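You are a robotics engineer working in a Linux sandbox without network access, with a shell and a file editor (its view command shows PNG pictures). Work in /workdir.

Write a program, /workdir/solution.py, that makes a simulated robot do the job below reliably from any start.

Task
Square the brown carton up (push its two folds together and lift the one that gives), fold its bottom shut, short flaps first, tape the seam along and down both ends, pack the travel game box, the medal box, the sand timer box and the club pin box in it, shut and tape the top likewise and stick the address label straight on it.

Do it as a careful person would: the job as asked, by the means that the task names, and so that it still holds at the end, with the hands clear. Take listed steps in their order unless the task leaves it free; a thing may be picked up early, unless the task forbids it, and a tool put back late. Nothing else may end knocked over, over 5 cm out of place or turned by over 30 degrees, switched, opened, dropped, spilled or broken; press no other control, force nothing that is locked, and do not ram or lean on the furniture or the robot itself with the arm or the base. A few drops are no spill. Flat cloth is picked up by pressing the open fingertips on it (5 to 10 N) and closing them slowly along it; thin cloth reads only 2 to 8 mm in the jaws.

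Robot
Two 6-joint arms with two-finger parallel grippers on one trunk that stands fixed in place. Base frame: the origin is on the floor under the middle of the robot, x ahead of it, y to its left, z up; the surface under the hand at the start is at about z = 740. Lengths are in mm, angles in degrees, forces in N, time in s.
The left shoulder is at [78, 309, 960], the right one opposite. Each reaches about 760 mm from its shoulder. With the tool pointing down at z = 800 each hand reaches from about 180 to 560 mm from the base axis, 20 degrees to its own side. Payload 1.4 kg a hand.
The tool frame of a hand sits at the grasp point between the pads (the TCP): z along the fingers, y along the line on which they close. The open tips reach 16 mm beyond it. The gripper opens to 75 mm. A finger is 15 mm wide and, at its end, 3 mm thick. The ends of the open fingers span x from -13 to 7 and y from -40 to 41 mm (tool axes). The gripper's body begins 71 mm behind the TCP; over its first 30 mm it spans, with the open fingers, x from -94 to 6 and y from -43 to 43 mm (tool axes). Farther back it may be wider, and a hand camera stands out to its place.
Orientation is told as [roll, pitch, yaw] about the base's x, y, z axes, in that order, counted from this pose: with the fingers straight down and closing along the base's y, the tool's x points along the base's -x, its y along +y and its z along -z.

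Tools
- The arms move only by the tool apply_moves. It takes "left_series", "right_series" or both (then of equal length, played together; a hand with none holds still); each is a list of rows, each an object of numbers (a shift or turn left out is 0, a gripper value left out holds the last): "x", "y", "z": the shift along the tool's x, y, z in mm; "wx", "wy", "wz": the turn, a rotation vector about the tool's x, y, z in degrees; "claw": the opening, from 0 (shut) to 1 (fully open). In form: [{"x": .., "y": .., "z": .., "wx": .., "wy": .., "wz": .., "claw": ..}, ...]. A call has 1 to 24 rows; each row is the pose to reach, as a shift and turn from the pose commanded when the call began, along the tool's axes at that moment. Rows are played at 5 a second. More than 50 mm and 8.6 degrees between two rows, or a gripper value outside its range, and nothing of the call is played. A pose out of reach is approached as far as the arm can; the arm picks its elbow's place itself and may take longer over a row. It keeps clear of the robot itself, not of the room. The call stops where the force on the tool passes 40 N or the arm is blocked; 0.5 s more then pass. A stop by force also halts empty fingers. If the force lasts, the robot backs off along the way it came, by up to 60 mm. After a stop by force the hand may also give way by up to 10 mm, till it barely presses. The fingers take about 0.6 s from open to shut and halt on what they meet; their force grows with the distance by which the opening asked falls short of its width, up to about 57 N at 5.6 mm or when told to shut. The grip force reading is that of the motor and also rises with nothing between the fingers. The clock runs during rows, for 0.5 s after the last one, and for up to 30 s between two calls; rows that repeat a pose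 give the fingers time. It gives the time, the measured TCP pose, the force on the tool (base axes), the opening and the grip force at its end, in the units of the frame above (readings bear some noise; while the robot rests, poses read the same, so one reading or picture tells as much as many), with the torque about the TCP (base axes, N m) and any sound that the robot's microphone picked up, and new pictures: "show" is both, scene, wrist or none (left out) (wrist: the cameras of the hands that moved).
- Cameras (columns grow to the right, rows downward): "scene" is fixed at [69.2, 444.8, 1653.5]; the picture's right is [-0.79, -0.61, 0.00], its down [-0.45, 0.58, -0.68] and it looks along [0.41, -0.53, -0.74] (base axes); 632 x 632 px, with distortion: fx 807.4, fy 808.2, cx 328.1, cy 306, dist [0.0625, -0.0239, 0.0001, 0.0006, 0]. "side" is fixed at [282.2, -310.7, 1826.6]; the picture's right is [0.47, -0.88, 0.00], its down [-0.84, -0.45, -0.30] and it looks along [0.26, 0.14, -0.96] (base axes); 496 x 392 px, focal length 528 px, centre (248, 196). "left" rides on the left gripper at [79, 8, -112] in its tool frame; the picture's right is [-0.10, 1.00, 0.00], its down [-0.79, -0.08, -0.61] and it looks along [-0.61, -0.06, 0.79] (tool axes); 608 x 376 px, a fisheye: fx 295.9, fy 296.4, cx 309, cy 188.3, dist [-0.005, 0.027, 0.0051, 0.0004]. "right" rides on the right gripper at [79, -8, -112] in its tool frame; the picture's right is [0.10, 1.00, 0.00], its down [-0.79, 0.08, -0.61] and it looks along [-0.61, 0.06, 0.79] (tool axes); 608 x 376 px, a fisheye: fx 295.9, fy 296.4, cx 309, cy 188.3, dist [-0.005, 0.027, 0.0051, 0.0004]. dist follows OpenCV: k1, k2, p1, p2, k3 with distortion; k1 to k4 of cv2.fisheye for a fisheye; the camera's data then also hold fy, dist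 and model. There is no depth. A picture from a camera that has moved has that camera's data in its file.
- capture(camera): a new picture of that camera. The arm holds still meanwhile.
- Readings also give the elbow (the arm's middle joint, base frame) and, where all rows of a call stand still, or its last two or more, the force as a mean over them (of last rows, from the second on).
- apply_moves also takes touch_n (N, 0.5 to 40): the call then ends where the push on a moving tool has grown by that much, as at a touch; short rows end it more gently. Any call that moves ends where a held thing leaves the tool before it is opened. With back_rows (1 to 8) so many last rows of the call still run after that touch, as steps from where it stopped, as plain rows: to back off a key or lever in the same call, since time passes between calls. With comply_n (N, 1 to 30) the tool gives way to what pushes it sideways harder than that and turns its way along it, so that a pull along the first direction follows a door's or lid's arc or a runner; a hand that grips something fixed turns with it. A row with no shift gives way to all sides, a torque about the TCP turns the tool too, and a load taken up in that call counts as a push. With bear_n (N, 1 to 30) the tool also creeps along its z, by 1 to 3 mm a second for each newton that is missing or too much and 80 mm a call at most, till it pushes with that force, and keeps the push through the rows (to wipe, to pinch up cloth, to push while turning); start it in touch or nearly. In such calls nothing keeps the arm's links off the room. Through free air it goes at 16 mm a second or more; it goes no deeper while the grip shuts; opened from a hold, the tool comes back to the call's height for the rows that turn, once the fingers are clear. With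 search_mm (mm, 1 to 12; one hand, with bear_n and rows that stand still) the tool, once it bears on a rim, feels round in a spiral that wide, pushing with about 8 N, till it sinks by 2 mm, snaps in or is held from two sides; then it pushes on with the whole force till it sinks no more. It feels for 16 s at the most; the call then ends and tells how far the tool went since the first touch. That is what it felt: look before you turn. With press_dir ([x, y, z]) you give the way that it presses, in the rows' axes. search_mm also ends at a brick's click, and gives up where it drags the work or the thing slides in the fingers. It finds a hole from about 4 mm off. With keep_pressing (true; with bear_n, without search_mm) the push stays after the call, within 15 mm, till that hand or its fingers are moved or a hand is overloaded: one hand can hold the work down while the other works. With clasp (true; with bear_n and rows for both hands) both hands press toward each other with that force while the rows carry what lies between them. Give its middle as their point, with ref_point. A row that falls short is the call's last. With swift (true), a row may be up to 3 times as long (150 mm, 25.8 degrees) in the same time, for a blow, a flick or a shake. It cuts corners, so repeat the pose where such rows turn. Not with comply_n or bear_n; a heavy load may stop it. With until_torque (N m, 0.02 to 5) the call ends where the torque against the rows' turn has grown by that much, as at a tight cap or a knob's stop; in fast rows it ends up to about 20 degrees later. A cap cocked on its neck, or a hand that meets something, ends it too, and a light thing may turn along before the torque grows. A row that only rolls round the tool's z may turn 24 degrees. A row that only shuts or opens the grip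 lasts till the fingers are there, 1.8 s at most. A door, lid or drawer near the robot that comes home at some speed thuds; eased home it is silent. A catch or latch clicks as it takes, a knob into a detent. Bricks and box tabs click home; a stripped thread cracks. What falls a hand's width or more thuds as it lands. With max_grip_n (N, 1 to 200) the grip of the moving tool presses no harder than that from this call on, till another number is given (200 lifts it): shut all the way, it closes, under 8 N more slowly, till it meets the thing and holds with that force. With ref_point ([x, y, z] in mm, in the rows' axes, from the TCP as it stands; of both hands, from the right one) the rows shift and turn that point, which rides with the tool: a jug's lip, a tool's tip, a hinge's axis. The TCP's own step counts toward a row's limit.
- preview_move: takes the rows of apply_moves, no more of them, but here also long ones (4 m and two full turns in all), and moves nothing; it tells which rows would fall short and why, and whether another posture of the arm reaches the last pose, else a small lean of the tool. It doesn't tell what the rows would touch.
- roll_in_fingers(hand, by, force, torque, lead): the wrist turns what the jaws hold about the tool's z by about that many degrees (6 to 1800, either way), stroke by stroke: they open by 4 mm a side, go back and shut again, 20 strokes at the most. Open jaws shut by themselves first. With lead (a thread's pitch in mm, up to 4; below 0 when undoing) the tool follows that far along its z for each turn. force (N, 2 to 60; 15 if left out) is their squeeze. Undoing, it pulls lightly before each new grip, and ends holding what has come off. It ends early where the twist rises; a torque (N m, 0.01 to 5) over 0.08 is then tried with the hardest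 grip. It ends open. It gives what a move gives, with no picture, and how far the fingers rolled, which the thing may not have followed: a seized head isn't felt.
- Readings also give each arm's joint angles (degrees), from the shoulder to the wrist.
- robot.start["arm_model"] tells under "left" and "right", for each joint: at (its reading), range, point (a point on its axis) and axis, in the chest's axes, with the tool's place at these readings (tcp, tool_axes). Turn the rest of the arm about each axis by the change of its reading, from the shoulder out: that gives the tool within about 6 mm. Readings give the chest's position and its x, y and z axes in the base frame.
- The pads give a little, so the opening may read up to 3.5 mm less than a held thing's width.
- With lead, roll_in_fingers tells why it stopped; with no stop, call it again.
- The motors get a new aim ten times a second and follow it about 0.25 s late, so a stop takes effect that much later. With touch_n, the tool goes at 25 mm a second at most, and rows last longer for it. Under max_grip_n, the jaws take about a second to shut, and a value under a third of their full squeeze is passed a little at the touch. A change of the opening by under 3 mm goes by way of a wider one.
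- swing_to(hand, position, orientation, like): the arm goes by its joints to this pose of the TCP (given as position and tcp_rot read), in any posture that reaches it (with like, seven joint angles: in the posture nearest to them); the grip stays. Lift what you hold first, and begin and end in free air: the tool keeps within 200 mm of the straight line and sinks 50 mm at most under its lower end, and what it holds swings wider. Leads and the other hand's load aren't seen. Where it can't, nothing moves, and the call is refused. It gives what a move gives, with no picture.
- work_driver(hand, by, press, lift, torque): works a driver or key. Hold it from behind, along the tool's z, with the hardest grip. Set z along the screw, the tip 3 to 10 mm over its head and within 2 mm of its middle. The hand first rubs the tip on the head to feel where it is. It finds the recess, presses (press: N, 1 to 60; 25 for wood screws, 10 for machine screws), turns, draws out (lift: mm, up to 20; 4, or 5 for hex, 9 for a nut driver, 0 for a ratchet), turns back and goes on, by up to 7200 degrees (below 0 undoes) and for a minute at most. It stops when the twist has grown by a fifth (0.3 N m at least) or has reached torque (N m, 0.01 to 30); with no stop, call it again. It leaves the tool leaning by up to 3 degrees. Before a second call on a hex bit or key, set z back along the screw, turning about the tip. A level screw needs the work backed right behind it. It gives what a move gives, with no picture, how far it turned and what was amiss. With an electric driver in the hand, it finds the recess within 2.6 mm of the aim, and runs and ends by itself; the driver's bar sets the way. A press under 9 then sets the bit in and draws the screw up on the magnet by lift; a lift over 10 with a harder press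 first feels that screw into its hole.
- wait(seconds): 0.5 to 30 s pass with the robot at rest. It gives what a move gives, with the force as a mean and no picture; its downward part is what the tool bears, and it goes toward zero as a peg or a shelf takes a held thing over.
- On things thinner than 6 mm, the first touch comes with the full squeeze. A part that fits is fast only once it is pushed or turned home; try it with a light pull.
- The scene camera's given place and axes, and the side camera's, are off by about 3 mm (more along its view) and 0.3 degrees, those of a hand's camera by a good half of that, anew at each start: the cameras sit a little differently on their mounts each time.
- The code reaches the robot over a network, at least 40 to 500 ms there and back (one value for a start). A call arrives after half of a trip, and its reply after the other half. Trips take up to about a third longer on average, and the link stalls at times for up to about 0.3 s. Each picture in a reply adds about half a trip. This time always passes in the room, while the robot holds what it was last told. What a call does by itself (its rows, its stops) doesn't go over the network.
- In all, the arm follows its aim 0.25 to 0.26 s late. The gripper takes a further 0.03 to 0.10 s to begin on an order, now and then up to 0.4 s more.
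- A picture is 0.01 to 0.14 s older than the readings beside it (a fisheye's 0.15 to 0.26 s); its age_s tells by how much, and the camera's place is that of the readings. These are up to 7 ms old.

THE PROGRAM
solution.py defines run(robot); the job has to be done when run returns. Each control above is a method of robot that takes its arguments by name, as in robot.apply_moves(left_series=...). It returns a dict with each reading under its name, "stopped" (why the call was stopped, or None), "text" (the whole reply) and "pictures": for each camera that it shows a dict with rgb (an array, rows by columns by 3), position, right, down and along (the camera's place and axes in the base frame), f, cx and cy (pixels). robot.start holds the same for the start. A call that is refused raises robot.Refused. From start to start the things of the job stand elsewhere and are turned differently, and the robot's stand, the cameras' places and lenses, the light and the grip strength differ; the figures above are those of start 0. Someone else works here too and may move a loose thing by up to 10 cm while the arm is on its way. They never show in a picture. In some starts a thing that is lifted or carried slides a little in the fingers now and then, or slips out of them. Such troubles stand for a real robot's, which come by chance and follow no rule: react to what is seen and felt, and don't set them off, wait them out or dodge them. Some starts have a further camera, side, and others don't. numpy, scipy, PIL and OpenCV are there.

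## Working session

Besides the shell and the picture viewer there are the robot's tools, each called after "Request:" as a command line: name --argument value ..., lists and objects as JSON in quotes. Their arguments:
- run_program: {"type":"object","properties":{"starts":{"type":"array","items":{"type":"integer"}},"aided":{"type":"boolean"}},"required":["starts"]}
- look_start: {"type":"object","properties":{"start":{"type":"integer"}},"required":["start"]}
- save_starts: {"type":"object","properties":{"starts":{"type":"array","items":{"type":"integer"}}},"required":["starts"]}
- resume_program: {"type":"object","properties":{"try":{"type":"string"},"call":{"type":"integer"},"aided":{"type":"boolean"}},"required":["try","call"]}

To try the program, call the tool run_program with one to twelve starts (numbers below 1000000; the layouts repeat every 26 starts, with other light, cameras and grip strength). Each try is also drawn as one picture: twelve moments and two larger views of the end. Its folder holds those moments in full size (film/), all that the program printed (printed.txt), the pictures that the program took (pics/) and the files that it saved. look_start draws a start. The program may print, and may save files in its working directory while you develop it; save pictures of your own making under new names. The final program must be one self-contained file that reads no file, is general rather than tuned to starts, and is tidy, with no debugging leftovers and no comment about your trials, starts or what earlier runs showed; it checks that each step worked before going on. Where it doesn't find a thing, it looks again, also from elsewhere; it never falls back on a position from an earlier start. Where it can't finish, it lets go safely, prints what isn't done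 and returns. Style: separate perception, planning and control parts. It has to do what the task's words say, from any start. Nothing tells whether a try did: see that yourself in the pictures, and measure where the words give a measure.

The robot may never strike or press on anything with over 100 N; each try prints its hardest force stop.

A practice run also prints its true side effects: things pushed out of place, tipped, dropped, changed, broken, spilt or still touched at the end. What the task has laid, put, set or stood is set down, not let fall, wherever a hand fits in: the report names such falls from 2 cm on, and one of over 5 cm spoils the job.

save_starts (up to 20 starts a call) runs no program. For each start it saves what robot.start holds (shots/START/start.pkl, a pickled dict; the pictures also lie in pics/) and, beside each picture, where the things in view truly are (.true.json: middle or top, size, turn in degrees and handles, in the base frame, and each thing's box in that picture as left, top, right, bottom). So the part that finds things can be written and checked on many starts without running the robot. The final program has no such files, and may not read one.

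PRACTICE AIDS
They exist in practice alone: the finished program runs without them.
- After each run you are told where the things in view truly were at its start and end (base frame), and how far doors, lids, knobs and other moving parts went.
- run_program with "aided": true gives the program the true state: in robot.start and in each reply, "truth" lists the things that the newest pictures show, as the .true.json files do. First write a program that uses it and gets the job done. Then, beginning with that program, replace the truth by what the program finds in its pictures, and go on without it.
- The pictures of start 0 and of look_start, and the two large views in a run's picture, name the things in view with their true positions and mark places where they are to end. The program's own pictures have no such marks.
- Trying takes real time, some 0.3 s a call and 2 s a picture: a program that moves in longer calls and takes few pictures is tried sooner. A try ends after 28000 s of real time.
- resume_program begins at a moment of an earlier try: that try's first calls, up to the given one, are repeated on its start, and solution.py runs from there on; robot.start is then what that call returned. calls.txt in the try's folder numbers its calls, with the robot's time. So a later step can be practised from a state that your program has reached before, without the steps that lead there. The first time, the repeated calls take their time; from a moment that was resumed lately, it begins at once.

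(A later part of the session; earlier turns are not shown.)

```bash
cd /workdir; cat p/x_job.py p/z_dev.py
```

```text
# =============================================================================
# THE JOB: looking, picking and placing
# =============================================================================
# Joint angles from which the hands' cameras see the table from many sides. The first of each is its rest.
SURVEY = {
    "left": np.array([[8, -31, 126, 65, 80, -25], [-24, -39, 147, 69, 35, 62], [34, 51, 57, 43, 50, 74],
                      [42, -2, 134, 10, 113, -39], [45, -36, 145, 41, 103, 64]], float),
    "right": np.array([[7, -28, 125, 59, 88, 19], [-4, -22, 131, 42, 55, -25], [-1, -26, 130, 54, 57, 47],
                       [-1, 33, 79, 55, 108, -1], [80, -16, 141, 54, 142, -83]], float)}
UNSEEN = [TRUNK, Box(pose([0, 0, TABLE]), vec(2000, 2000, 100)), Box(pose([1150, 0, TABLE]), vec(500, 2000, 300))]
CARTON, GUN, LABEL = "carton", "tape gun", "address label"
Held = namedtuple("Held", "name grasp width")


class Workplace:
    """Keeps track of the things on the table and in the hands."""

    def __init__(self, robot):
        self.calibration = Calibration()
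        self.arms = Arms(robot, self.calibration)
        self.table = None
        self.things, self.packed, self.held = {}, {}, {}
        self.doubts = {}                                        # for a thing: other states that it may be in

    @property
    def carton(self):
        return self.things[CARTON]

    def screens(self, *without):
        """The boxes of what stands on the table."""
        without += tuple(held.name for held in self.held.values())
        return [box for name, thing in self.things.items() if name not in without for box in thing.obstacles()]

    def boxes(self, *without):
        return [TRUNK, TABLE_TOP] + self.table.walls + self.screens(*without)

    def both_arms(self):
        return {hand: self.arms.balls(hand) for hand in HANDS}

    def survey(self):
        """Look at the table from many sides, learn the arms' and cameras' errors, and find everything."""
        def visit(hand, q):
            self.arms.travel(hand, Aim(Posture(hand, q).tool), UNSEEN, opening=0)

        for hand in HANDS:
            visit(hand, SURVEY[hand][0])
        views = self.arms.look("scene", "side", *HANDS)
        for hand in HANDS:
            for q in SURVEY[hand][1:]:
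                visit(hand, q)
                views += self.arms.look(hand)
            visit(hand, SURVEY[hand][0])
        things = {CARTON: calibrate(views)}
        for hand in HANDS:
            self.arms.recalibrated(hand)
        if things[CARTON] is None:
            raise Trouble("the carton is not to be seen")
        things.update({GUN: find_gun(views), LABEL: find_label(views)})
        screens = [box for thing in things.values() if thing for box in thing.obstacles()]
        things.update({name: find_item(name, views, screens) for name in Item.SIZES})
        #D for name, thing in things.items(): log(name, thing and (thing.centre, round(thing.yaw, 1)))
        for name, thing in things.items():
            if thing is None:
                raise Trouble(f"the {name} is not to be seen")
        self.things = things
        self.table = find_table(views, self.screens())
        #D log("edge", self.table.edge, "walls", [int(w.T[0, 3] - 155) for w in self.table.walls], self.calibration.joints("left"), self.calibration.joints("right"))

    def watch(self, target, hands=HANDS, aside=30.0, span=330.0):
        """Take hands to where their cameras see a place."""
        for hand in hands:
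            way = mix(level(heading(target - ARM_BASE[hand]) - SIDE[hand] * aside), -Z, 50)
            aim = viewpoint(hand, target, way, span, self.arms.joints(hand), self.boxes(), self.arms.balls(OTHER[hand]))
            self.arms.travel(hand, aim, self.boxes(), FULL_OPENING)

    def withdraw(self, hand):
        """Take a hand back to its own side."""
        self.arms.travel(hand, Aim(Posture(hand, PARKED).tool), self.boxes())

    def observe(self, name, loose=None, cameras=("scene", *HANDS)):
        """Find a thing anew, and tell how far it is from where it was expected."""
        known = self.things[name]
        found = locate([known, *self.doubts.get(name, [])], self.arms.look(*cameras), self.screens(name), loose)
        #D log("   truth", truth_of(name))
        if found is None:
            raise Trouble(f"the {name} is not where it was")
        self.things[name], self.doubts[name] = found, []
        return distance(found.T, known.T) + 2 * abs(wrap(found.yaw - known.yaw))

    def place_hands(self, aims, openings):
        """Take hands to their aims, each when the other is out of its way."""
        def blocked(hand):
            arm = whole_arm(hand, joint_angles(hand, aims[hand].T), self.arms.shape(hand, openings[hand]))
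            return room_to_balls(arm, self.arms.balls(OTHER[hand])) < 15

        order = sorted(aims, key=blocked)
        if blocked(order[0]):
            self.withdraw(OTHER[order[0]])
        for hand in order:
            self.arms.travel(hand, aims[hand], self.boxes(), openings[hand])

    def approach(self, name, aims, openings, loose=None):
        """Take hands to their aims near a thing, and make sure that it is still there."""
        self.place_hands(aims, openings)
        if self.observe(name, loose, ("scene", *aims)) > 25:
            raise Trouble(f"the {name} has moved")

    def pick(self, name, hand, grasp, width):
        arms = self.arms
        self.approach(name, {hand: Aim(shifted(self.things[name].T @ grasp, 50 * Z))}, {hand: min(FULL_OPENING, width + 26)})
        aim = Aim(self.things[name].T @ grasp)
        arms.settle({hand: aim.off(36 * Z)})
        arms.move({hand: aim}, step=12, rest=1)
        #D log("   pick miss", arms.miss(hand))
        if arms.miss(hand)[2] < -7:
            raise Trouble(f"the fingers do not get round the {name}")
        arms.grip(hand, 0, 200 if name == GUN else 30)
        #D log("   width", arms.opening(hand), width)
        if not -6 < arms.opening(hand) - width < 4:
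            arms.grip(hand, width + 26)
            raise Trouble(f"the {name} is not between the fingers")
        self.hold(hand, Held(name, grasp, width))
        arms.move({hand: aim.off(50 * Z)}, step=15)

    def hold(self, hand, held):
        thing, into_tool = self.things[held.name], inv(held.grasp)
        self.held[hand] = held
        self.arms.load[hand] = Load(placed(into_tool, body(thing)), thing.WEIGHT, apply(into_tool, thing.MASS_CENTRE))

    def check_grasp(self, hand):
        """See how the held thing sits in the fingers now."""
        arms, held = self.arms, self.held[hand]
        if arms.opening(hand) < held.width - 8:
            raise Trouble(f"the {held.name} has slipped out")
        thing = self.things[held.name].changed(T=arms.tool(hand) @ inv(held.grasp))
        thing = locate_held(thing, arms.tool(hand), arms.look(hand, bare=True))
        #D log("   truth", truth_of(held.name), "seen", thing and (thing.centre, inv(held.grasp) @ inv(thing.T) @ arms.tool(hand) @ vec(0, 0, 0, 1), rotation_vector(inv(held.grasp) @ inv(thing.T) @ arms.tool(hand))))
        if thing:
            self.hold(hand, held._replace(grasp=inv(thing.T) @ arms.tool(hand)))

    def put(self, hand, path, spare=20.0):
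        """Take the held thing down a path of poses, let it go, and go back the same way."""
        arms, name = self.arms, self.held[hand].name
        arms.travel(hand, Aim(path[0] @ self.held[hand].grasp), self.boxes())
        self.check_grasp(hand)
        aims = [Aim(T @ self.held[hand].grasp) for T in path]
        arms.settle({hand: aims[0]})
        for aim in aims[1:-1]:
            arms.servo({hand: aim}, step=15)
        arms.move({hand: aims[-1].pressing(-(1.5 + arms.load[hand].weight) * Z)}, step=10, rest=1)
        #D log("   put miss", arms.miss(hand))
        self.things[name] = self.things[name].changed(T=path[-1])
        arms.load[hand] = Load()
        arms.move({hand: aims[-1]})
        arms.grip(hand, self.held.pop(hand).width + spare)
        arms.move({hand: aims[-2::-1]}, step=15)

    def shift(self, name, transfer):
        self.pick(name, transfer.hand, transfer.grasp, transfer.width)
        self.put(transfer.hand, transfer.path)
        self.observe(name, cameras=("scene", transfer.hand))


PARKED = vec(-15, -30, 115, 70, 90, 0)
OPEN_FLAPS, ANY_FLAP = range(-20, 21, 5), range(-20, 146, 5)


# =============================================================================
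# THE JOB: its steps
# =============================================================================
class Job(Workplace):
    def __init__(self, robot):
        super().__init__(robot)
        self.place = self.gun_home = None

    def lay_out(self):
        """Choose where to work, clear that part of the table, and bring the flat carton to where it can be squared."""
        fixed = self.boxes(CARTON, *Item.SIZES)
        self.place = work_place(self.carton, self.things[LABEL], self.table, fixed)
        flat = squaring_place(self.carton, self.place, self.table, fixed)
        #D log("place", self.place.centre, self.place.yaw, "flat", flat.centre, flat.yaw)
        keep_out = squaring_zones(self.carton, flat, self.place) + [work_zone(self.place)]
        for name in Item.SIZES:
            item = self.things[name]
            if room_to_boxes(placed(item.T, body(item)), keep_out) < 0:
                self.shift(name, parking(item, self.table, self.boxes(name), keep_out, self.both_arms()))
        if distance(flat.T, self.carton.T) + abs(flat.yaw - self.carton.yaw) > 1:
            self.slide(flat)

    def slide(self, goal):
        arms, plan = self.arms, Slide(self.carton, goal, self.boxes(CARTON))
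        self.approach(CARTON, {hand: plan.aim(hand, self.carton).off(40 * Z) for hand in HANDS}, dict.fromkeys(HANDS, 0))
        start = self.carton
        arms.move({hand: [plan.aim(hand, start).off(3 * Z), plan.aim(hand, start)] for hand in HANDS}, step=12, rest=1)
        count = math.ceil((distance(start.T, goal.T) + 1.5 * abs(goal.yaw - start.yaw)) / 25)
        for k in range(count):
            here, there = between(start, goal, k / count), between(start, goal, (k + 1) / count)
            misses = arms.servo({hand: plan.aim(hand, there, here) for hand in HANDS}, firm=False)
            #D log("   slide", misses)
        arms.move({hand: [plan.aim(hand, goal).off(up * Z) for up in (0, 40)] for hand in HANDS}, step=12)
        self.things[CARTON], self.doubts[CARTON] = goal, [start]
        self.observe(CARTON)

    def square(self):
        """Push the folds together, lift the one that gives, and bend the walls past square so that they stay."""
        arms, plan = self.arms, Squaring(self.carton, self.boxes(CARTON))
        skew = self.carton.angles["skew"]
        outward = {hand: -SIDE[hand] * self.carton.T[:3, 0] for hand in HANDS}
        self.approach(CARTON, {hand: plan.aim(hand, self.carton, skew).off(14 * outward[hand] + 40 * Z) for hand in HANDS},
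                      dict.fromkeys(HANDS, 0))
        carton, rise = self.carton, dict.fromkeys(HANDS, 0.0)

        def aims(skew, share=1.0, back=0.0, hands=HANDS):
            planned = {hand: plan.aim(hand, carton, skew, share) for hand in hands}
            return {hand: aim._replace(T=shifted(aim.T, back * outward[hand] + rise[hand] * Z)) for hand, aim in planned.items()}

        beside = aims(skew, 0, 12)
        arms.settle({hand: aim.off(8 * Z) for hand, aim in beside.items()})
        if skew < 10:
            feelers = {hand: touch(apply(aim.T, TIP) * [1, 1, 0] + TABLE * Z, aim.T[:3, :3], -Z, 3) for hand, aim in beside.items()}
            arms.move(feelers, step=6, rest=2)
            rise = {hand: arms.point(hand)[2] - TABLE for hand in HANDS}
            #D log("   rise", rise)
        arms.move({hand: aim.off(0 * Z) for hand, aim in aims(skew, 0, 10).items()}, step=6)
        arms.move(aims(skew, 0.25), step=4)
        for group in ((2,), (5,), (8,), (12, 20), (30, 40, 50), (60, 70, 80, 90), (plan.BACKED,)):
            series = [aims(angle) for angle in group if angle >= skew]
            if series:
                arms.move({hand: [both[hand] for both in series] for hand in HANDS}, step=8)
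                #D log("   square", group, *[(arms.miss(h), arms.push(h)) for h in HANDS])
        arms.move({"left": [arms.aim["left"].off(0 * Z), arms.aim["left"].off(70 * outward["left"] + 60 * Z)]}, step=15)
        arms.move({"right": [aims(angle)["right"] for angle in range(plan.BACKED + 5, plan.OVER + 1, 5)]}, step=10)
        #D log("   over", arms.miss("right"), arms.push("right"))
        arms.wait(25)
        arms.move({"right": [aims(angle, 0.5)["right"] for angle in range(plan.OVER, 90, -5)]}, step=10)
        arms.move({"right": [arms.aim["right"].off(shift) for shift in (12 * outward["right"] + 2 * Z, 30 * outward["right"] + 35 * Z)]}, step=6)
        self.things[CARTON], self.doubts[CARTON] = carton.skewed(88), [carton]
        self.watch(self.carton.centre)
        self.observe(CARTON, {"skew": range(2, 121, 4)})
        if self.carton.angles["skew"] < 80:
            raise Trouble("the carton does not stay square")

    def carry(self, roll):
        """Clasp the carton and set it down at the work place, after a quarter turn if asked."""
        arms, plan = self.arms, Carry(self.carton, self.place, roll, self.boxes(CARTON))
        self.approach(CARTON, {hand: plan.aim(hand, self.carton, back=30) for hand in HANDS}, {"left": plan.OPENING, "right": 0})
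        start, path = self.carton, plan.path(self.carton)
        arms.settle({hand: plan.aim(hand, start, back=12) for hand in HANDS})
        arms.move({hand: [plan.aim(hand, start, back=2), plan.aim(hand, start, 1)] for hand in HANDS}, step=5, rest=1)
        #D log("   clasp", *[(arms.miss(h), arms.push(h)) for h in HANDS])
        end = (start.rolled() if roll else start).at(*self.place.centre[:2], self.place.yaw)
        self.things[CARTON], self.doubts[CARTON] = end, [start, start.at(*end.centre[:2], end.yaw)]
        arms.move({hand: [plan.aim(hand, place, 1) for place in path[1:]] for hand in HANDS}, step=15, rest=1)
        #D log("   down", *[(arms.miss(h), arms.push(h)) for h in HANDS])
        arms.move({hand: [plan.aim(hand, path[-1], back=back) for back in (0, 30)] for hand in HANDS}, step=8)
        self.watch(self.carton.centre)
        self.observe(CARTON, {"skew": range(78, 103, 3)})

    def stand(self):
        if self.carton.lying:
            self.carry(90)
        if self.carton.lying:
            raise Trouble("the carton does not stand")

    def steps(self):
        return [("find the things", self.survey), ("make room", self.lay_out), ("square the carton up", self.square),
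                ("stand it bottom up", self.stand)]


# ---- DEV ----
import builtins, pickle, glob, os, time, traceback
np.set_printoptions(precision=1, suppress=True, linewidth=200)
_LOG = open("log.txt", "a")
def log(*a): builtins.print(f"[{Spy.n}]", *a, file=_LOG, flush=True)
class Spy:
    n = 0; truth = {}; fresh = []; now = 0
    def __init__(self, robot): self.robot, self.start, self.Refused = robot, robot.start, robot.Refused
    def __getattr__(self, name):
        def call(**k):
            r = getattr(self.robot, name)(**k); Spy.n += 1; Spy.now = r.get("time", Spy.now)
            for t in r.get("truth") or []: Spy.truth[t["name"]] = t; Spy.fresh.append(t["name"])
            extra = [l for l in r["text"].split("\n") if l and not l.startswith(("stops so", "time", "left_", "right_", "chest", "left joints", "right joints", "taken"))]
            if extra and name != "capture": log("TEXT", extra)
            return r
        return call
_look = Arms.look
def truth_of(name):
    T = Spy.truth; f = lambda t: f"{t['centre']} {t.get('yaw')}"
    if name == "carton":
        walls = [T[k]["centre"] for k in ("brown carton", "brown carton back wall") if k in T]
        now = {"".join(w[0] if w != "back" else "k" for w in k.split()[2:]): round(t["now"]) for k, t in T.items() if "now" in t and "carton" in k}
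        return f"{np.mean(walls, 0) if len(walls) == 2 else walls} {T.get('brown carton', {}).get('yaw')} " + " ".join(f"{k}{v}" for k, v in sorted(now.items()))
    return [f(t) for k, t in T.items() if k == name]
def _spy_look(self, *cameras, **k):
    Spy.truth = {}
    n = Spy.n; views = _look(self, *cameras, **k)
    with open("views.pkl", "ab") as f:
        for i, v in enumerate(views):
            pickle.dump(dict(n=n + i + 1, first=n + 1, camera=v.camera, joints=v.joints, shapes=v.shapes, errors=dict(self.calibration.errors), truth=dict(Spy.truth)), f)
    return views
Arms.look = _spy_look
_travel = Arms.travel
def _spy_travel(self, hand, *a, **k):
    _travel(self, hand, *a, **k)
    if VERBOSE > 1 or norm(self.miss(hand)) > 7: log("travel", hand, "miss", self.miss(hand), f"{angle_between(self.aim[hand].T, self.tool(hand)):.1f}")
Arms.travel = _spy_travel
def _pack(o):
    if isinstance(o, (Thing, Calibration)): return ("@obj", type(o).__name__, _pack(o.__dict__))
    if isinstance(o, tuple) and hasattr(o, "_fields"): return ("@nt", type(o).__name__, _pack(list(o)))
    if isinstance(o, dict): return {k: _pack(v) for k, v in o.items() if k != "pictures"}
    if isinstance(o, (list, tuple)): return type(o)(_pack(v) for v in o)
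    return o
def _unpack(o):
    if isinstance(o, tuple) and o and isinstance(o[0], str) and o[0] == "@obj":
        t = object.__new__(globals()[o[1]]); t.__dict__.update(_unpack(o[2])); return t
    if isinstance(o, tuple) and o and isinstance(o[0], str) and o[0] == "@nt": return globals()[o[1]](*_unpack(o[2]))
    if isinstance(o, dict): return {k: _unpack(v) for k, v in o.items()}
    if isinstance(o, (list, tuple)): return type(o)(_unpack(v) for v in o)
    return o
def run(robot):
    spy = Spy(robot); job = Job(spy); first = 0; saved = {}
    if RESUME:
        saved = pickle.load(open(glob.glob(f"/workdir/runs/{RESUME[0]}*")[0] + "/steps.pkl", "rb"))
        saved = {k: v for k, v in saved.items() if k <= RESUME[1]}
        first, state, arms = _unpack(saved[RESUME[1]]); Spy.n = RESUME[1]
        job.__dict__.update(state); job.arms.__dict__.update(arms); job.arms.calibration = job.calibration
    for i, (name, step) in list(enumerate(job.steps()))[first:STOP]:
        t0 = time.process_time(); log("==", i, name, f"t={Spy.now:.0f}")
        try: job.attempt(step) if hasattr(job, "attempt") else step()
        except Exception:
            log("FAILED", traceback.format_exc()[-900:]); builtins.print("FAILED", name); return
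        saved[Spy.n] = _pack((i + 1, {k: v for k, v in job.__dict__.items() if k != "arms"}, {k: v for k, v in job.arms.__dict__.items() if k not in ("robot", "calibration")}))
        pickle.dump(saved, open("steps.pkl", "wb")); log(f"   done, cpu {time.process_time() - t0:.0f}")
    builtins.print("all done", Spy.n, Spy.now)
```

```bash
cd /workdir; cat p/c_perception.py
```

```text
# =============================================================================
# PERCEPTION: pictures
# =============================================================================
# Colours by u = log(red / green), v = log(blue / green) and the brightest channel.
COLOURS = {
    "green": lambda u, v, bright: (u < -0.22) & (v < 0.1) & (bright > 25),
    "blue": lambda u, v, bright: (v > 0.18) & (u < 0) & (bright > 25),
    "red": lambda u, v, bright: (u > 0.55) & (u > 0.35 - 0.75 * v) & (bright > 35),
    "yellow": lambda u, v, bright: (v < -0.68) & (u < 0.08 - 0.23 * v) & (bright > 50),
    "orange": lambda u, v, bright: (v < -0.66) & (u > 0.08 - 0.23 * v) & (u < 0.35 - 0.75 * v) & (bright > 60),
    "brown": lambda u, v, bright: (v < -0.17) & (v > -1.0) & (u > 0.03) & (u < 0.65) & (bright > 25),
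    "white": lambda u, v, bright: (np.abs(u) < 0.16) & (np.abs(v) < 0.2) & (bright > 130),
    "black": lambda u, v, bright: (np.abs(u) < 0.3) & (np.abs(v) < 0.4) & (bright < 85),
}
ITEM_COLOURS = {"travel game box": "green", "medal box": "blue", "sand timer box": "yellow", "club pin box": "red"}
DIRECTIONS = 8


class Calibration:
    """For each camera: how far its arm's six joints are off their readings, and how far it is off its mount."""

    HAND_SPREAD = vec(1.5, 1.5, 1.5, 3, 3, 4, 1.5, 1.5, 1.5, 0.17, 0.17, 0.17)
    FIXED_SPREAD = vec(*[1e-3] * 6, 3, 3, 5, 0.3, 0.3, 0.3)

    def __init__(self):
        self.errors = {camera: np.zeros(12) for camera in (*HANDS, "scene", "side")}

    def spread(self, camera):
        return self.HAND_SPREAD if camera in HANDS else self.FIXED_SPREAD

    def joints(self, hand):
        return self.errors[hand][:6]


class View:
    """One picture, with its camera and the robot's state when it was taken."""

    def __init__(self, camera, picture, joints, shapes, calibration):
        self.camera, self.joints, self.shapes, self.calibration = camera, joints, shapes, calibration
        self.rgb = np.asarray(picture["rgb"])
        self.size = vec(self.rgb.shape[1], self.rgb.shape[0])
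        self.focal, self.centre = vec(picture["f"], picture.get("fy", picture["f"])), vec(picture["cx"], picture["cy"])
        self.dist = np.asarray(picture.get("dist", np.zeros(5)), float)
        self.fisheye = picture.get("model") == "fisheye"
        self.mount = pose(picture["position"], axes(picture["along"], x=picture["right"]))
        if camera in HANDS:
            self.mount = inv(Posture(camera, joints[camera]).tool) @ self.mount
        self.own_error = np.zeros(6)
        self.log = cv2.GaussianBlur(np.log(self.rgb.astype(np.float32) + 20), (0, 0), 1.0)
        self.masks, self.edge_maps = {}, None
        self.update()

    def camera_pose(self, joint_errors):
        error = self.calibration.errors[self.camera][6:] + self.own_error
        T = self.mount @ pose(error[:3], rotation(error[3:]))
        return Posture(self.camera, self.joints[self.camera] + joint_errors).tool @ T if self.camera in HANDS else T

    def update(self, remask=True):
        """Follow a change of the calibration."""
        self.T = self.camera_pose(self.calibration.errors[self.camera][:6])
        self.eye = self.T[:3, 3]
        if remask:
            self.blind = self.robot_mask()

    def project(self, points, T=None):
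        """The pixels of points; far outside the picture for what lies behind the camera."""
        T = self.T if T is None else T
        x, y, z = np.moveaxis((points - T[..., None, :3, 3]) @ T[..., :3, :3], -1, 0)
        k = self.dist
        if self.fisheye:
            r = np.hypot(x, y) + 1e-9
            angle = np.arctan2(r, z)
            a2 = np.minimum(angle * angle, 2.0)
            scale = angle * (1 + a2 * (k[0] + a2 * (k[1] + a2 * (k[2] + a2 * k[3])))) / r
            u, v = x * scale, y * scale
        else:
            x, y = x / np.maximum(z, 1.0), y / np.maximum(z, 1.0)
            r2 = np.minimum(x * x + y * y, 1.0)
            scale = 1 + r2 * (k[0] + r2 * (k[1] + r2 * k[4]))
            u = x * scale + 2 * k[2] * x * y + k[3] * (r2 + 2 * x * x)
            v = y * scale + 2 * k[3] * x * y + k[2] * (r2 + 2 * y * y)
        return np.stack([u, v], -1) * self.focal + self.centre - 0.5

    def pixels_per_mm(self, points):
        return self.focal[0] / norm(points - self.eye)

    def robot_mask(self):
        """Where the robot hides the room, and the picture's rim."""
        mask = np.zeros(self.rgb.shape[:2], np.uint8)
        for hand in HANDS:
            posture = Posture(hand, self.joints[hand] + self.calibration.joints(hand))
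            opening, held = self.shapes[hand]
            for finger in finger_points(opening):
                pixels = self.project(apply(posture.tool, finger[:, :3]))
                if np.all(np.abs(pixels - self.centre) < 1.2 * self.size):
                    cv2.fillConvexPoly(mask, cv2.convexHull(pixels.astype(np.int32)), 1)
            balls = np.vstack([placed(posture.tool, np.vstack([palm_balls(hand, opening), held])), posture.balls()])
            balls = balls[(balls[:, :3] - self.eye) @ self.T[:3, 2] > balls[:, 3]]
            radii = (balls[:, 3] + (2 if hand == self.camera else 10)) * self.pixels_per_mm(balls[:, :3])
            for pixel, radius in zip(self.project(balls[:, :3]), radii):
                cv2.circle(mask, (int(pixel[0]), int(pixel[1])), int(1.1 * radius), 1, -1)
        if self.fisheye:
            mask[cv2.erode(np.uint8(self.rgb.max(2) < 12), np.ones((7, 7), np.uint8)) > 0] = 1
        mask[[0, -1]] = mask[:, [0, -1]] = 1
        return cv2.dilate(mask, np.ones((11, 11), np.uint8)) > 0

    def lookup(self, pixels):
        """Rows and columns of pixels, and which of them show the room."""
        index = np.clip(pixels + 0.5, 0, self.size - 1).astype(np.int32)
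        rows, columns = index[..., 1], index[..., 0]
        return rows, columns, ~self.blind[rows, columns]

    def coloured(self, colour):
        if colour not in self.masks:
            smooth = cv2.GaussianBlur(self.rgb, (0, 0), 1.0).astype(np.float32)
            red, green, blue = np.moveaxis(np.log(smooth + 5), -1, 0)
            mask = np.uint8(COLOURS[colour](red - green, blue - green, smooth.max(2)))
            self.masks[colour] = cv2.morphologyEx(mask, cv2.MORPH_CLOSE, np.ones((7, 7), np.uint8)) > 0
        return self.masks[colour]

    def edge_distances(self):
        """For each direction, how far each pixel is from an edge that runs that way."""
        if self.edge_maps is None:
            dx, dy = (cv2.Sobel(self.log, cv2.CV_32F, a, b) * 125 for a, b in ((1, 0), (0, 1)))
            edges = cv2.Canny(dx.astype(np.int16), dy.astype(np.int16), 18, 32, L2gradient=True) > 0
            across = np.degrees(np.arctan2(2 * (dx * dy).sum(2), (dx * dx - dy * dy).sum(2))) / 2
            self.edge_maps = np.stack([
                np.uint8(np.minimum(250, cv2.distanceTransform(
                    np.uint8(~edges | (np.abs(wrap(across - 180 * k / DIRECTIONS, 180)) > 22)), cv2.DIST_L2, 3) * 4))
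                for k in range(DIRECTIONS)])
        return self.edge_maps

    def normals(self, points, directions):
        """In the picture, the unit normals of edges through these points."""
        run = unit(self.project(points + directions) - self.project(points))
        return np.stack([run[:, 1], -run[:, 0]], -1)

    def edge_score(self, pixels, normals, slack):
        """How well edges expected at these pixels (a set or a stack of sets) are borne out, within slack pixels."""
        rows, columns, seen = self.lookup(pixels)
        kind = np.round(np.arctan2(normals[:, 1], normals[:, 0]) / math.pi * DIRECTIONS).astype(int) % DIRECTIONS
        miss = self.edge_distances()[kind, rows, columns] / (4 * slack)
        return (seen * (np.maximum(0, 1 - miss * miss) - 0.25)).sum(-1)

    def colour_score(self, pixels, colour):
        rows, columns, seen = self.lookup(pixels)
        return (seen * (self.coloured(colour)[rows, columns] - 0.5)).sum(-1)

    def nearest_edges(self, pixels, normals, radius):
        """How far along its normal the best edge lies from each pixel; NaN where there is none."""
        steps = np.arange(-radius - 1.5, radius + 1.6, 0.5)
        line = pixels[:, None] + normals[:, None] * steps[:, None]
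        sideways = normals[:, None, ::-1] * [1, -1]
        profile = sum(cv2.remap(self.log, np.float32(line + aside * sideways), None, cv2.INTER_LINEAR,
                                borderMode=cv2.BORDER_REPLICATE) for aside in (-1.5, 0, 1.5)) / 3
        strength = norm(profile[:, 4:] - profile[:, :-4])
        before, here, after = strength[:, :-2], strength[:, 1:-1], strength[:, 2:]
        steps = steps[3:-3]
        peaks = (here >= before) & (here > after) & (here > 0.055) & self.lookup(line[:, 3:-3])[2]
        merit = peaks * np.minimum(here, 0.2) * np.exp(-(steps / radius) ** 2)
        best = np.arange(len(pixels)), merit.argmax(1)
        fraction = (before - after)[best] / np.minimum((before - 2 * here + after)[best], -1e-6)
        return np.where(merit[best] > 0, steps[best[1]] + 0.25 * fraction, np.nan)


# =============================================================================
# PERCEPTION: matching shapes to pictures
# =============================================================================
def box_outline(box, eye, step):
    """Points and directions, in a box's frame, along the edges that show from the eye."""
    eye, half = apply(inv(box.T), eye), box.half
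    points, directions = [np.zeros((0, 3))], [np.zeros((0, 3))]
    if box.round:
        radial = level(np.arange(0, 360, math.degrees(step / half[0])))
        for end in (-1, 1):
            shown = radial[(radial @ eye > half[0]) | (end * eye[2] > half[2])]
            if end * eye[2] > 0 or half[2] > 4:
                points.append(shown * half[0] + end * half[2] * Z)
                directions.append(np.cross(Z, shown))
        return np.vstack(points), np.vstack(directions)
    for k, sign_i, sign_j in itertools.product(range(3), (-1, 1), (-1, 1)):
        i, j, count = (k + 1) % 3, (k + 2) % 3, int(2 * half[k] / step)
        faces = int(sign_i * eye[i] > half[i]) + int(sign_j * eye[j] > half[j])
        if count > 1 and (faces == 1 or (faces == 2 and min(half[i], half[j]) > 4)):
            line = np.tile(half, (count, 1))
            line[:, k] *= (2 * np.arange(count) + 1) / count - 1
            line[:, [i, j]] *= sign_i, sign_j
            points.append(line)
            directions.append(np.tile(np.eye(3)[k], (count, 1)))
    return np.vstack(points), np.vstack(directions)


def hidden(boxes, eye, points):
    """Which points some box hides from the eye."""
    frames = np.array([box.T for box in boxes])
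    halves = np.array([box.half * ([0.8, 0.8, 1] if box.round else 1) - 0.15 for box in boxes])[:, None]
    start = (eye - frames[:, None, :3, 3]) @ frames[:, :3, :3]
    way = (points - eye) @ frames[:, :3, :3] + 1e-9
    a, b = (-halves - start) / way, (halves - start) / way
    enter, leave = np.minimum(a, b).max(2), np.maximum(a, b).min(2)
    return np.any((enter < leave) & (enter < 0.999) & (leave > 0), 0)


Outline = namedtuple("Outline", "points directions parts")


def outline(thing, view, screens=(), pitch=7.0):
    """The visible edges of a thing, sampled about every pitch pixels. Screens are boxes that may hide them."""
    boxes = thing.boxes()
    edges = [box_outline(box, view.eye, np.clip(pitch / view.pixels_per_mm(box.T[:3, 3]), 3, 2 * pitch)) for box in boxes]
    points = np.vstack([apply(box.T, p) for box, (p, _) in zip(boxes, edges)])
    directions = np.vstack([d @ box.T[:3, :3].T for box, (_, d) in zip(boxes, edges)])
    parts = np.concatenate([np.full(len(p), i) for i, (p, _) in enumerate(edges)])
    shown = ~hidden([*boxes, *screens], view.eye, points)
    for i, box in enumerate(boxes):
        if not box.round:
            shown &= (parts == i) | np.any(np.abs(apply(inv(box.T), points)) > box.half + 0.3, 1)
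    return Outline(points[shown], directions[shown], parts[shown])


def paint(thing):
    """Points on a thing, by the colour that they should have."""
    def patch(half, z=0.0, count=5):
        x, y = grid(*[np.linspace(-h, h, count) for h in half])
        return np.column_stack([x, y, z + 0 * x])

    if isinstance(thing, Item):
        spots = {ITEM_COLOURS[thing.name]: patch(thing.size[:2] / 2 - 4, thing.size[2] / 2 - 2)}
    elif isinstance(thing, Gun):
        ring = Gun.ROLL + 24 * Z + 46 * level(np.arange(0, 360, 20))
        spots = {"orange": ring, "red": np.vstack([Gun.HANDLE + patch((55, 4), 12), Gun.ROLL + patch((18, 18), 25, 3)])}
    elif isinstance(thing, Label):
        beside = [[x, y, -1] for x in range(0, 90, 15) for y in (-46, 46)] + [[70, y, -1] for y in range(-30, 31, 12)]
        spots = {"white": patch(Label.HALF[:2] - 4), "black": np.array(beside, float)}
    else:
        spots = {"brown": np.vstack([apply(box.T, patch(0.7 * box.half[:2], count=2)) for box in thing.parts()])}
    return {colour: apply(thing.T, points) for colour, points in spots.items()}


def scores(thing, views, shifts, slack, screens=()):
    """How well the views bear the thing out at each of these shifts, within slack mm."""
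    total = np.zeros(len(shifts))
    spots = paint(thing)
    for view in views:
        points, directions, _ = outline(thing, view, screens, pitch=10.0)
        total += view.edge_score(view.project(points + shifts[:, None]), view.normals(points, directions),
                                 1.5 + slack * view.pixels_per_mm(points))
        total += sum(view.colour_score(view.project(p + shifts[:, None]), colour) for colour, p in spots.items())
    return total


def sweep(thing, views, reach, step, turns, screens=()):
    """The thing where it matches best, shifted by up to reach and turned by one of the turns; and its score."""
    x, y = grid(*[np.arange(-reach, reach + 0.1, step)] * 2)
    shifts = np.column_stack([x, y, 0 * x])[np.hypot(x, y) <= reach + step / 2]
    options = [thing.nudged({"rz": turn}) for turn in turns]
    table = np.array([scores(option, views, shifts, step, screens) for option in options])
    i, j = np.unravel_index(table.argmax(), table.shape)
    return options[i].changed(T=shifted(options[i].T, shifts[j])), table[i, j]


def best_of(options, views, slack, screens=()):
    return max(options, key=lambda option: scores(option, views, np.zeros((1, 3)), slack, screens)[0])


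def edge_equations(thing, keys, view, radius, screens):
    """Misses of a thing's edges in a view, and their slopes for the thing's keys and the camera's twelve errors."""
    points, directions, parts = outline(thing, view, screens)
    seen = view.lookup(view.project(points))[2]
    points, directions, parts = points[seen], directions[seen], parts[seen]
    if not len(points):
        return np.zeros(0), np.zeros((0, len(keys))), np.zeros((0, 12))
    pixels, normals = view.project(points), view.normals(points, directions)
    pull = np.column_stack([((view.project(points + 0.1 * e) - pixels) * normals).sum(1) * 10 for e in np.eye(3)])
    back = np.array([inv(box.T) for box in thing.boxes()])
    by_thing = np.zeros((len(points), len(keys)))
    for column, key in enumerate(keys):
        motion = (np.array([box.T for box in thing.nudged({key: 0.1}).boxes()]) @ back)[parts]
        moved = np.einsum("nij,nj->ni", motion[:, :3, :3], points) + motion[:, :3, 3]
        by_thing[:, column] = ((moved - points) * pull).sum(1) * 10
    by_camera = np.zeros((len(points), 12))
    by_camera[:, 6:9] = -pull @ view.T[:3, :3]
    by_camera[:, 9:] = -np.radians(np.cross(points - view.eye, pull) @ view.T[:3, :3])
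    if view.camera in HANDS:
        anchors, lines = Posture(view.camera, view.joints[view.camera] + view.calibration.joints(view.camera)).joint_lines()
        by_camera[:, :6] = -np.radians((np.cross(points[:, None] - anchors, pull[:, None]) * lines).sum(2))
    return view.nearest_edges(pixels, normals, radius), by_thing, by_camera


def refine(things, spreads, views, radii, screens=(), calibrate=False):
    """Least squares on the edges of things in all views.

    spreads tells for each thing what may change, and by about how much. With calibrate, the cameras' errors are
    fitted along with them.
    """
    things = list(things)
    cameras = sorted({view.camera for view in views})
    calibration = views[0].calibration
    priors = [vec(*spread.values()) for spread in spreads]
    priors += [calibration.spread(camera) if calibrate else np.full(12, 1e-4) for camera in cameras]
    priors += [np.repeat((1.0, 0.2) if view.camera in HANDS else (0.7, 0.06), 3) for view in views]
    values = [0 * prior for prior in priors[:len(things)]]
    values += [calibration.errors[camera] * calibrate for camera in cameras] + [view.own_error for view in views]
    ends = np.cumsum([0] + [len(prior) for prior in priors])
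    block = [slice(a, b) for a, b in zip(ends, ends[1:])]
    firmness, state = np.concatenate(priors) ** -2, np.concatenate(values)
    for radius in radii:
        misses, slopes = [], []
        for (i, thing), (k, view) in itertools.product(enumerate(things), enumerate(views)):
            others = [box for other in things if other is not thing for box in other.boxes()]
            miss, by_thing, by_camera = edge_equations(thing, list(spreads[i]), view, radius, [*screens, *others])
            slope = np.zeros((len(miss), len(state)), np.float32)
            slope[:, block[i]], slope[:, block[k - len(views)]] = by_thing, by_camera[:, 6:]
            slope[:, block[len(things) + cameras.index(view.camera)]] = by_camera
            misses.append(miss[np.isfinite(miss)])
            slopes.append(slope[np.isfinite(miss)])
        miss, slope, step = np.concatenate(misses), np.vstack(slopes).astype(float), 0 * state
        for scale in np.maximum(1.0, radius / vec(1, 2, 3, 4)):
            weighted = slope.T * (0.15 / (1 + ((miss - slope @ step) / scale) ** 2) ** 2)
            step = np.linalg.solve(weighted @ slope + np.diag(firmness), weighted @ miss - firmness * state)
        state = state + step
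        things = [thing.nudged(dict(zip(spread, step[block[i]]))) for i, (thing, spread) in enumerate(zip(things, spreads))]
        if calibrate:
            calibration.errors.update({camera: state[block[len(things) + i]] for i, camera in enumerate(cameras)})
        for k, view in enumerate(views):
            view.own_error = state[block[k - len(views)]]
            view.update(remask=False)
    return things


def support(thing, views, screens=(), parts=None):
    """The share of a thing's visible outline (or of some of its parts') that lies on edges, and how much is visible."""
    found = visible = 0
    for view in views:
        points, directions, owners = outline(thing, view, screens)
        seen = view.lookup(view.project(points))[2] & (True if parts is None else np.isin(owners, parts))
        if seen.any():
            miss = view.nearest_edges(view.project(points[seen]), view.normals(points[seen], directions[seen]), 4)
            found += np.sum(np.abs(miss) < 1.2 + 0.8 * view.pixels_per_mm(points[seen]))
            visible += seen.sum()
    return found / max(visible, 1), visible


def align(hand, things, views):
    """A first guess at an arm's joint errors: those that put the things' outlines on the edges in its views."""
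    views = [view for view in views if view.camera == hand]
    outlines = [[np.vstack(field) for field in zip(*(outline(thing, view, pitch=12.0)[:2] for thing in things))]
                for view in views]
    random = np.random.default_rng(0)
    mean, covariance = np.zeros(6), np.diag(Calibration.HAND_SPREAD[:6] ** 2)
    for slack, count in ((16, 2000), (12, 600), (9, 400), (7, 300), (5, 300), (4, 300)):
        errors = random.multivariate_normal(mean, covariance, count)
        total = sum(view.edge_score(view.project(points, view.camera_pose(errors)), view.normals(points, directions), slack)
                    for view, (points, directions) in zip(views, outlines))
        elite = errors[np.argsort(-total)[:25]]
        mean, covariance = elite.mean(0), 1.3 * np.cov(elite.T)
    views[0].calibration.errors[hand][:6] = mean


# =============================================================================
# PERCEPTION: finding things
# =============================================================================
LEVEL_SPREAD = {"x": 15.0, "y": 15.0, "rz": 8.0}
FINE = (7, 5, 4, 3, 3)


def map_points(height):
    x, y = np.meshgrid(MAP_X, MAP_Y, indexing="ij")
    return np.stack([x, y, np.full(x.shape, height)], -1)


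def colour_map(views, colour, height, screens=()):
    """Over the table at this height: the share of the views that show the colour; NaN where none sees."""
    hits = looks = 0
    points = map_points(height)
    for view in views:
        rows, columns, seen = view.lookup(view.project(points))
        if screens:
            seen[seen] = ~hidden([box._replace(half=box.half + 5, round=False) for box in screens], view.eye, points[seen])
        hits, looks = hits + (seen & view.coloured(colour)[rows, columns]), looks + seen
    return np.where(looks > 0, hits / np.maximum(looks, 1), np.nan)


def peaks(chart, size, count):
    """The middles of the strongest blobs of about this size in a map."""
    smooth = cv2.GaussianBlur(np.float32(np.nan_to_num(chart)), (0, 0), size / 3 / CELL)
    top = (smooth == cv2.dilate(smooth, np.ones((9, 9), np.uint8))) & (smooth > max(0.08, 0.4 * smooth.max()))
    return [(MAP_X[i], MAP_Y[j]) for i, j in np.argwhere(top)[np.argsort(-smooth[top])[:count]]]


def tint(thing, views, screens=()):
    """The share of the visible spots on a thing that have its colours."""
    hits = looks = 0
    for view, (colour, points) in itertools.product(views, paint(thing).items()):
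        rows, columns, seen = view.lookup(view.project(points))
        if screens:
            seen &= ~hidden(screens, view.eye, points)
        hits, looks = hits + (seen & view.coloured(colour)[rows, columns]).sum(), looks + seen.sum()
    return hits / max(looks, 1)


def confirmed(guesses, views, reach, turns, spread=LEVEL_SPREAD, screens=()):
    """The best match near the guesses, refined; None if the views do not bear it out."""
    matches = sorted((sweep(guess, views, reach, 4, turns, screens) for guess in guesses), key=lambda match: -match[1])
    for match, _ in matches:
        thing, = refine([match], [spread], views, FINE, screens)
        share, visible = support(thing, views, screens)
        if share > 0.5 and visible > 15 and tint(thing, views, screens) > 0.33:
            return thing
    return None


def find_flat_carton(views):
    """The flat carton, anywhere on the table, with its longer top wall on the right."""
    middle = Carton(460, -240, -60)
    carton, _ = sweep(middle, views, 260, 13, range(-75, 76, 6))
    return confirmed([carton], views, 16, range(-6, 7, 2))


def find_gun(views, screens=()):
    top = TABLE + 2 * Gun.HEIGHT - 5
    hub, roll = (np.nan_to_num(colour_map(views, colour, top)) for colour in ("red", "orange"))
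    chart = cv2.GaussianBlur(hub, (0, 0), 4) * cv2.GaussianBlur(roll, (0, 0), 8) * 8
    guesses = []
    for x, y in peaks(chart, 30, 2):
        turned = [Gun(on_table(x, y, TABLE + Gun.HEIGHT, yaw) @ pose(-Gun.ROLL)) for yaw in range(0, 360, 4)]
        guesses.append(best_of(turned, views, 6, screens))
    return confirmed(guesses, views, 12, (-4, -2, 0, 2, 4), screens=screens)


def find_label(views, screens=()):
    height = TABLE + Label.HEIGHT
    white, black = (np.nan_to_num(colour_map(views, colour, height)) for colour in ("white", "black"))
    wood = np.nan_to_num(colour_map(views, "brown", height))
    chart = 40 * np.prod([cv2.GaussianBlur(m, (0, 0), size) for m, size in ((white, 4), (black, 10), (wood, 22))], 0)
    guesses = [sweep(Label(on_table(x, y, height, 0)), views, 40, 8, range(-60, 61, 8), screens)[0]
               for x, y in peaks(chart, 30, 3)]
    return confirmed(guesses, views, 8, (-4, -2, 0, 2, 4), {**LEVEL_SPREAD, "z": 2.0}, screens)


def find_item(name, views, screens=(), fallen=False):
    """A box lying anywhere on the table; a fallen one may lie on any face."""
    a, b, c = Item.SIZES[name]
    guesses = []
    for size in [(a, b, c), (a, c, b), (b, c, a)] if fallen else [(a, b, c)]:
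        for x, y in peaks(colour_map(views, ITEM_COLOURS[name], TABLE + size[2] - 10, screens), size[1], 2):
            item = Item(name, on_table(x, y, TABLE + size[2] / 2, 0), size)
            guesses.append(sweep(item, views, 30, 6, range(0, 180, 10), screens)[0])
    return confirmed(guesses, views, 4, (-4, 0, 4), screens=screens)


def rescan(carton, loose, views, screens):
    """The carton with each of its loose angles, in turn, at the one of its values that the views show."""
    for key, values in loose.items():
        carton = best_of([carton.skewed(a) if key == "skew" else carton.bent({key: a}) for a in values], views, 3, screens)
    return carton


def locate(guesses, views, screens=(), loose=None):
    """A thing close to one of the guesses or, if it has been moved, a hand's length from there; None if it is not."""
    loose = loose or {}
    spread = {**LEVEL_SPREAD, **dict.fromkeys(loose, 5.0)}
    found = []
    for reach, step, turns in ((16, 4, range(-8, 9, 4)), (135, 9, range(-42, 43, 6))):
        for guess in guesses:
            guess = rescan(sweep(rescan(guess, loose, views, screens), views, reach, step, turns, screens)[0], loose, views, screens)
            thing, = refine([sweep(guess, views, 8, 4, (-3, 0, 3), screens)[0]], [spread], views, FINE, screens)
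            share, visible = support(thing, views, screens)
            #D log(f"   locate r{reach} {thing.centre} {thing.yaw:.1f} support {share:.2f}/{visible} tint {tint(thing, views, screens):.2f}", [round(thing.angles[k]) for k in loose])
            if share > 0.45 and visible > 15 and tint(thing, views, screens) > 0.33:
                found.append((visible * (share - 0.35), share, thing))
        if found and max(share for _, share, _ in found) > 0.7:
            break
    return max(found, key=lambda match: match[0])[2] if found else None


def locate_held(thing, tool, views):
    """A thing between the fingers, where it may have slid along them or turned about their line; None if it is not."""
    x, z = grid(*[range(-24, 25, 4)] * 2)
    shifts = np.column_stack([x, 0 * x, z]) @ tool[:3, :3].T
    turns = np.arange(-32, 33, 4)
    options = [thing.changed(T=tool @ pose(R=rotation(turn * Y)) @ inv(tool) @ thing.T) for turn in turns]
    table = np.array([scores(option, views, shifts, 3) for option in options]) - 0.1 * np.add.outer(np.abs(turns), norm(shifts))
    i, j = np.unravel_index(table.argmax(), table.shape)
    thing, = refine([options[i].changed(T=shifted(options[i].T, shifts[j]))], [dict.fromkeys(RIGID, 3.0)], views, FINE)
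    share, visible = support(thing, views)
    #D log(f"   held: turn {turns[i]} shift {x[j]},{z[j]} support {share:.2f}/{visible}")
    return thing if share > 0.45 and visible > 15 else None


def find_table(views, screens):
    """The table's front edge, where its top is bare, and what stands at its back."""
    share = colour_map(views, "brown", TABLE, screens)
    bare = cv2.morphologyEx(np.uint8(~(share < 0.6)), cv2.MORPH_OPEN, np.ones((3, 3), np.uint8)) > 0
    ahead = (MAP_Y > -550) & (MAP_Y < 250)
    edge = MAP_X[np.argmax((share[:, ahead] > 0.5).sum(1) > 1.5 * (share[:, ahead] < 0.5).sum(1) + 10)]
    over_table = bare[(MAP_X > edge + 20) & (MAP_X < edge + 200)].mean(0) > 0.7
    covered = cv2.blur(np.float32((share < 0.7) & over_table), (5, 5)) > 0.5
    standing = cv2.morphologyEx(np.uint8(covered), cv2.MORPH_OPEN, np.ones((7, 15), np.uint8)) * (MAP_X > edge + 200)[:, None]
    walls = []
    for first in range(0, len(MAP_Y), 10):
        rows = standing[:, first:first + 10].any(1)
        if rows.any():
            walls.append(Box(pose([MAP_X[rows.argmax()] + 150, MAP_Y[first] + 22.5, TABLE]), vec(155, 30, 260)))
    return Table(edge, bare, walls)


def calibrate(views):
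    """Fit the arms' and cameras' errors to views of the flat carton from many sides; give the carton."""
    fixed = [view for view in views if view.camera not in HANDS]
    carton = find_flat_carton(fixed) or find_flat_carton(views)
    if carton is None:
        return None
    for hand in HANDS:
        align(hand, [carton], views)
    for radii in ((12, 9, 7), (7, 5, 4, 3)):
        for view in views:
            view.update()
        carton, = refine([carton], [LEVEL_SPREAD], views, radii, calibrate=True)
    agreed = all(support(carton, [view for view in views if view.camera == hand])[0] > 0.6 for hand in HANDS)
    return carton if agreed else None
```

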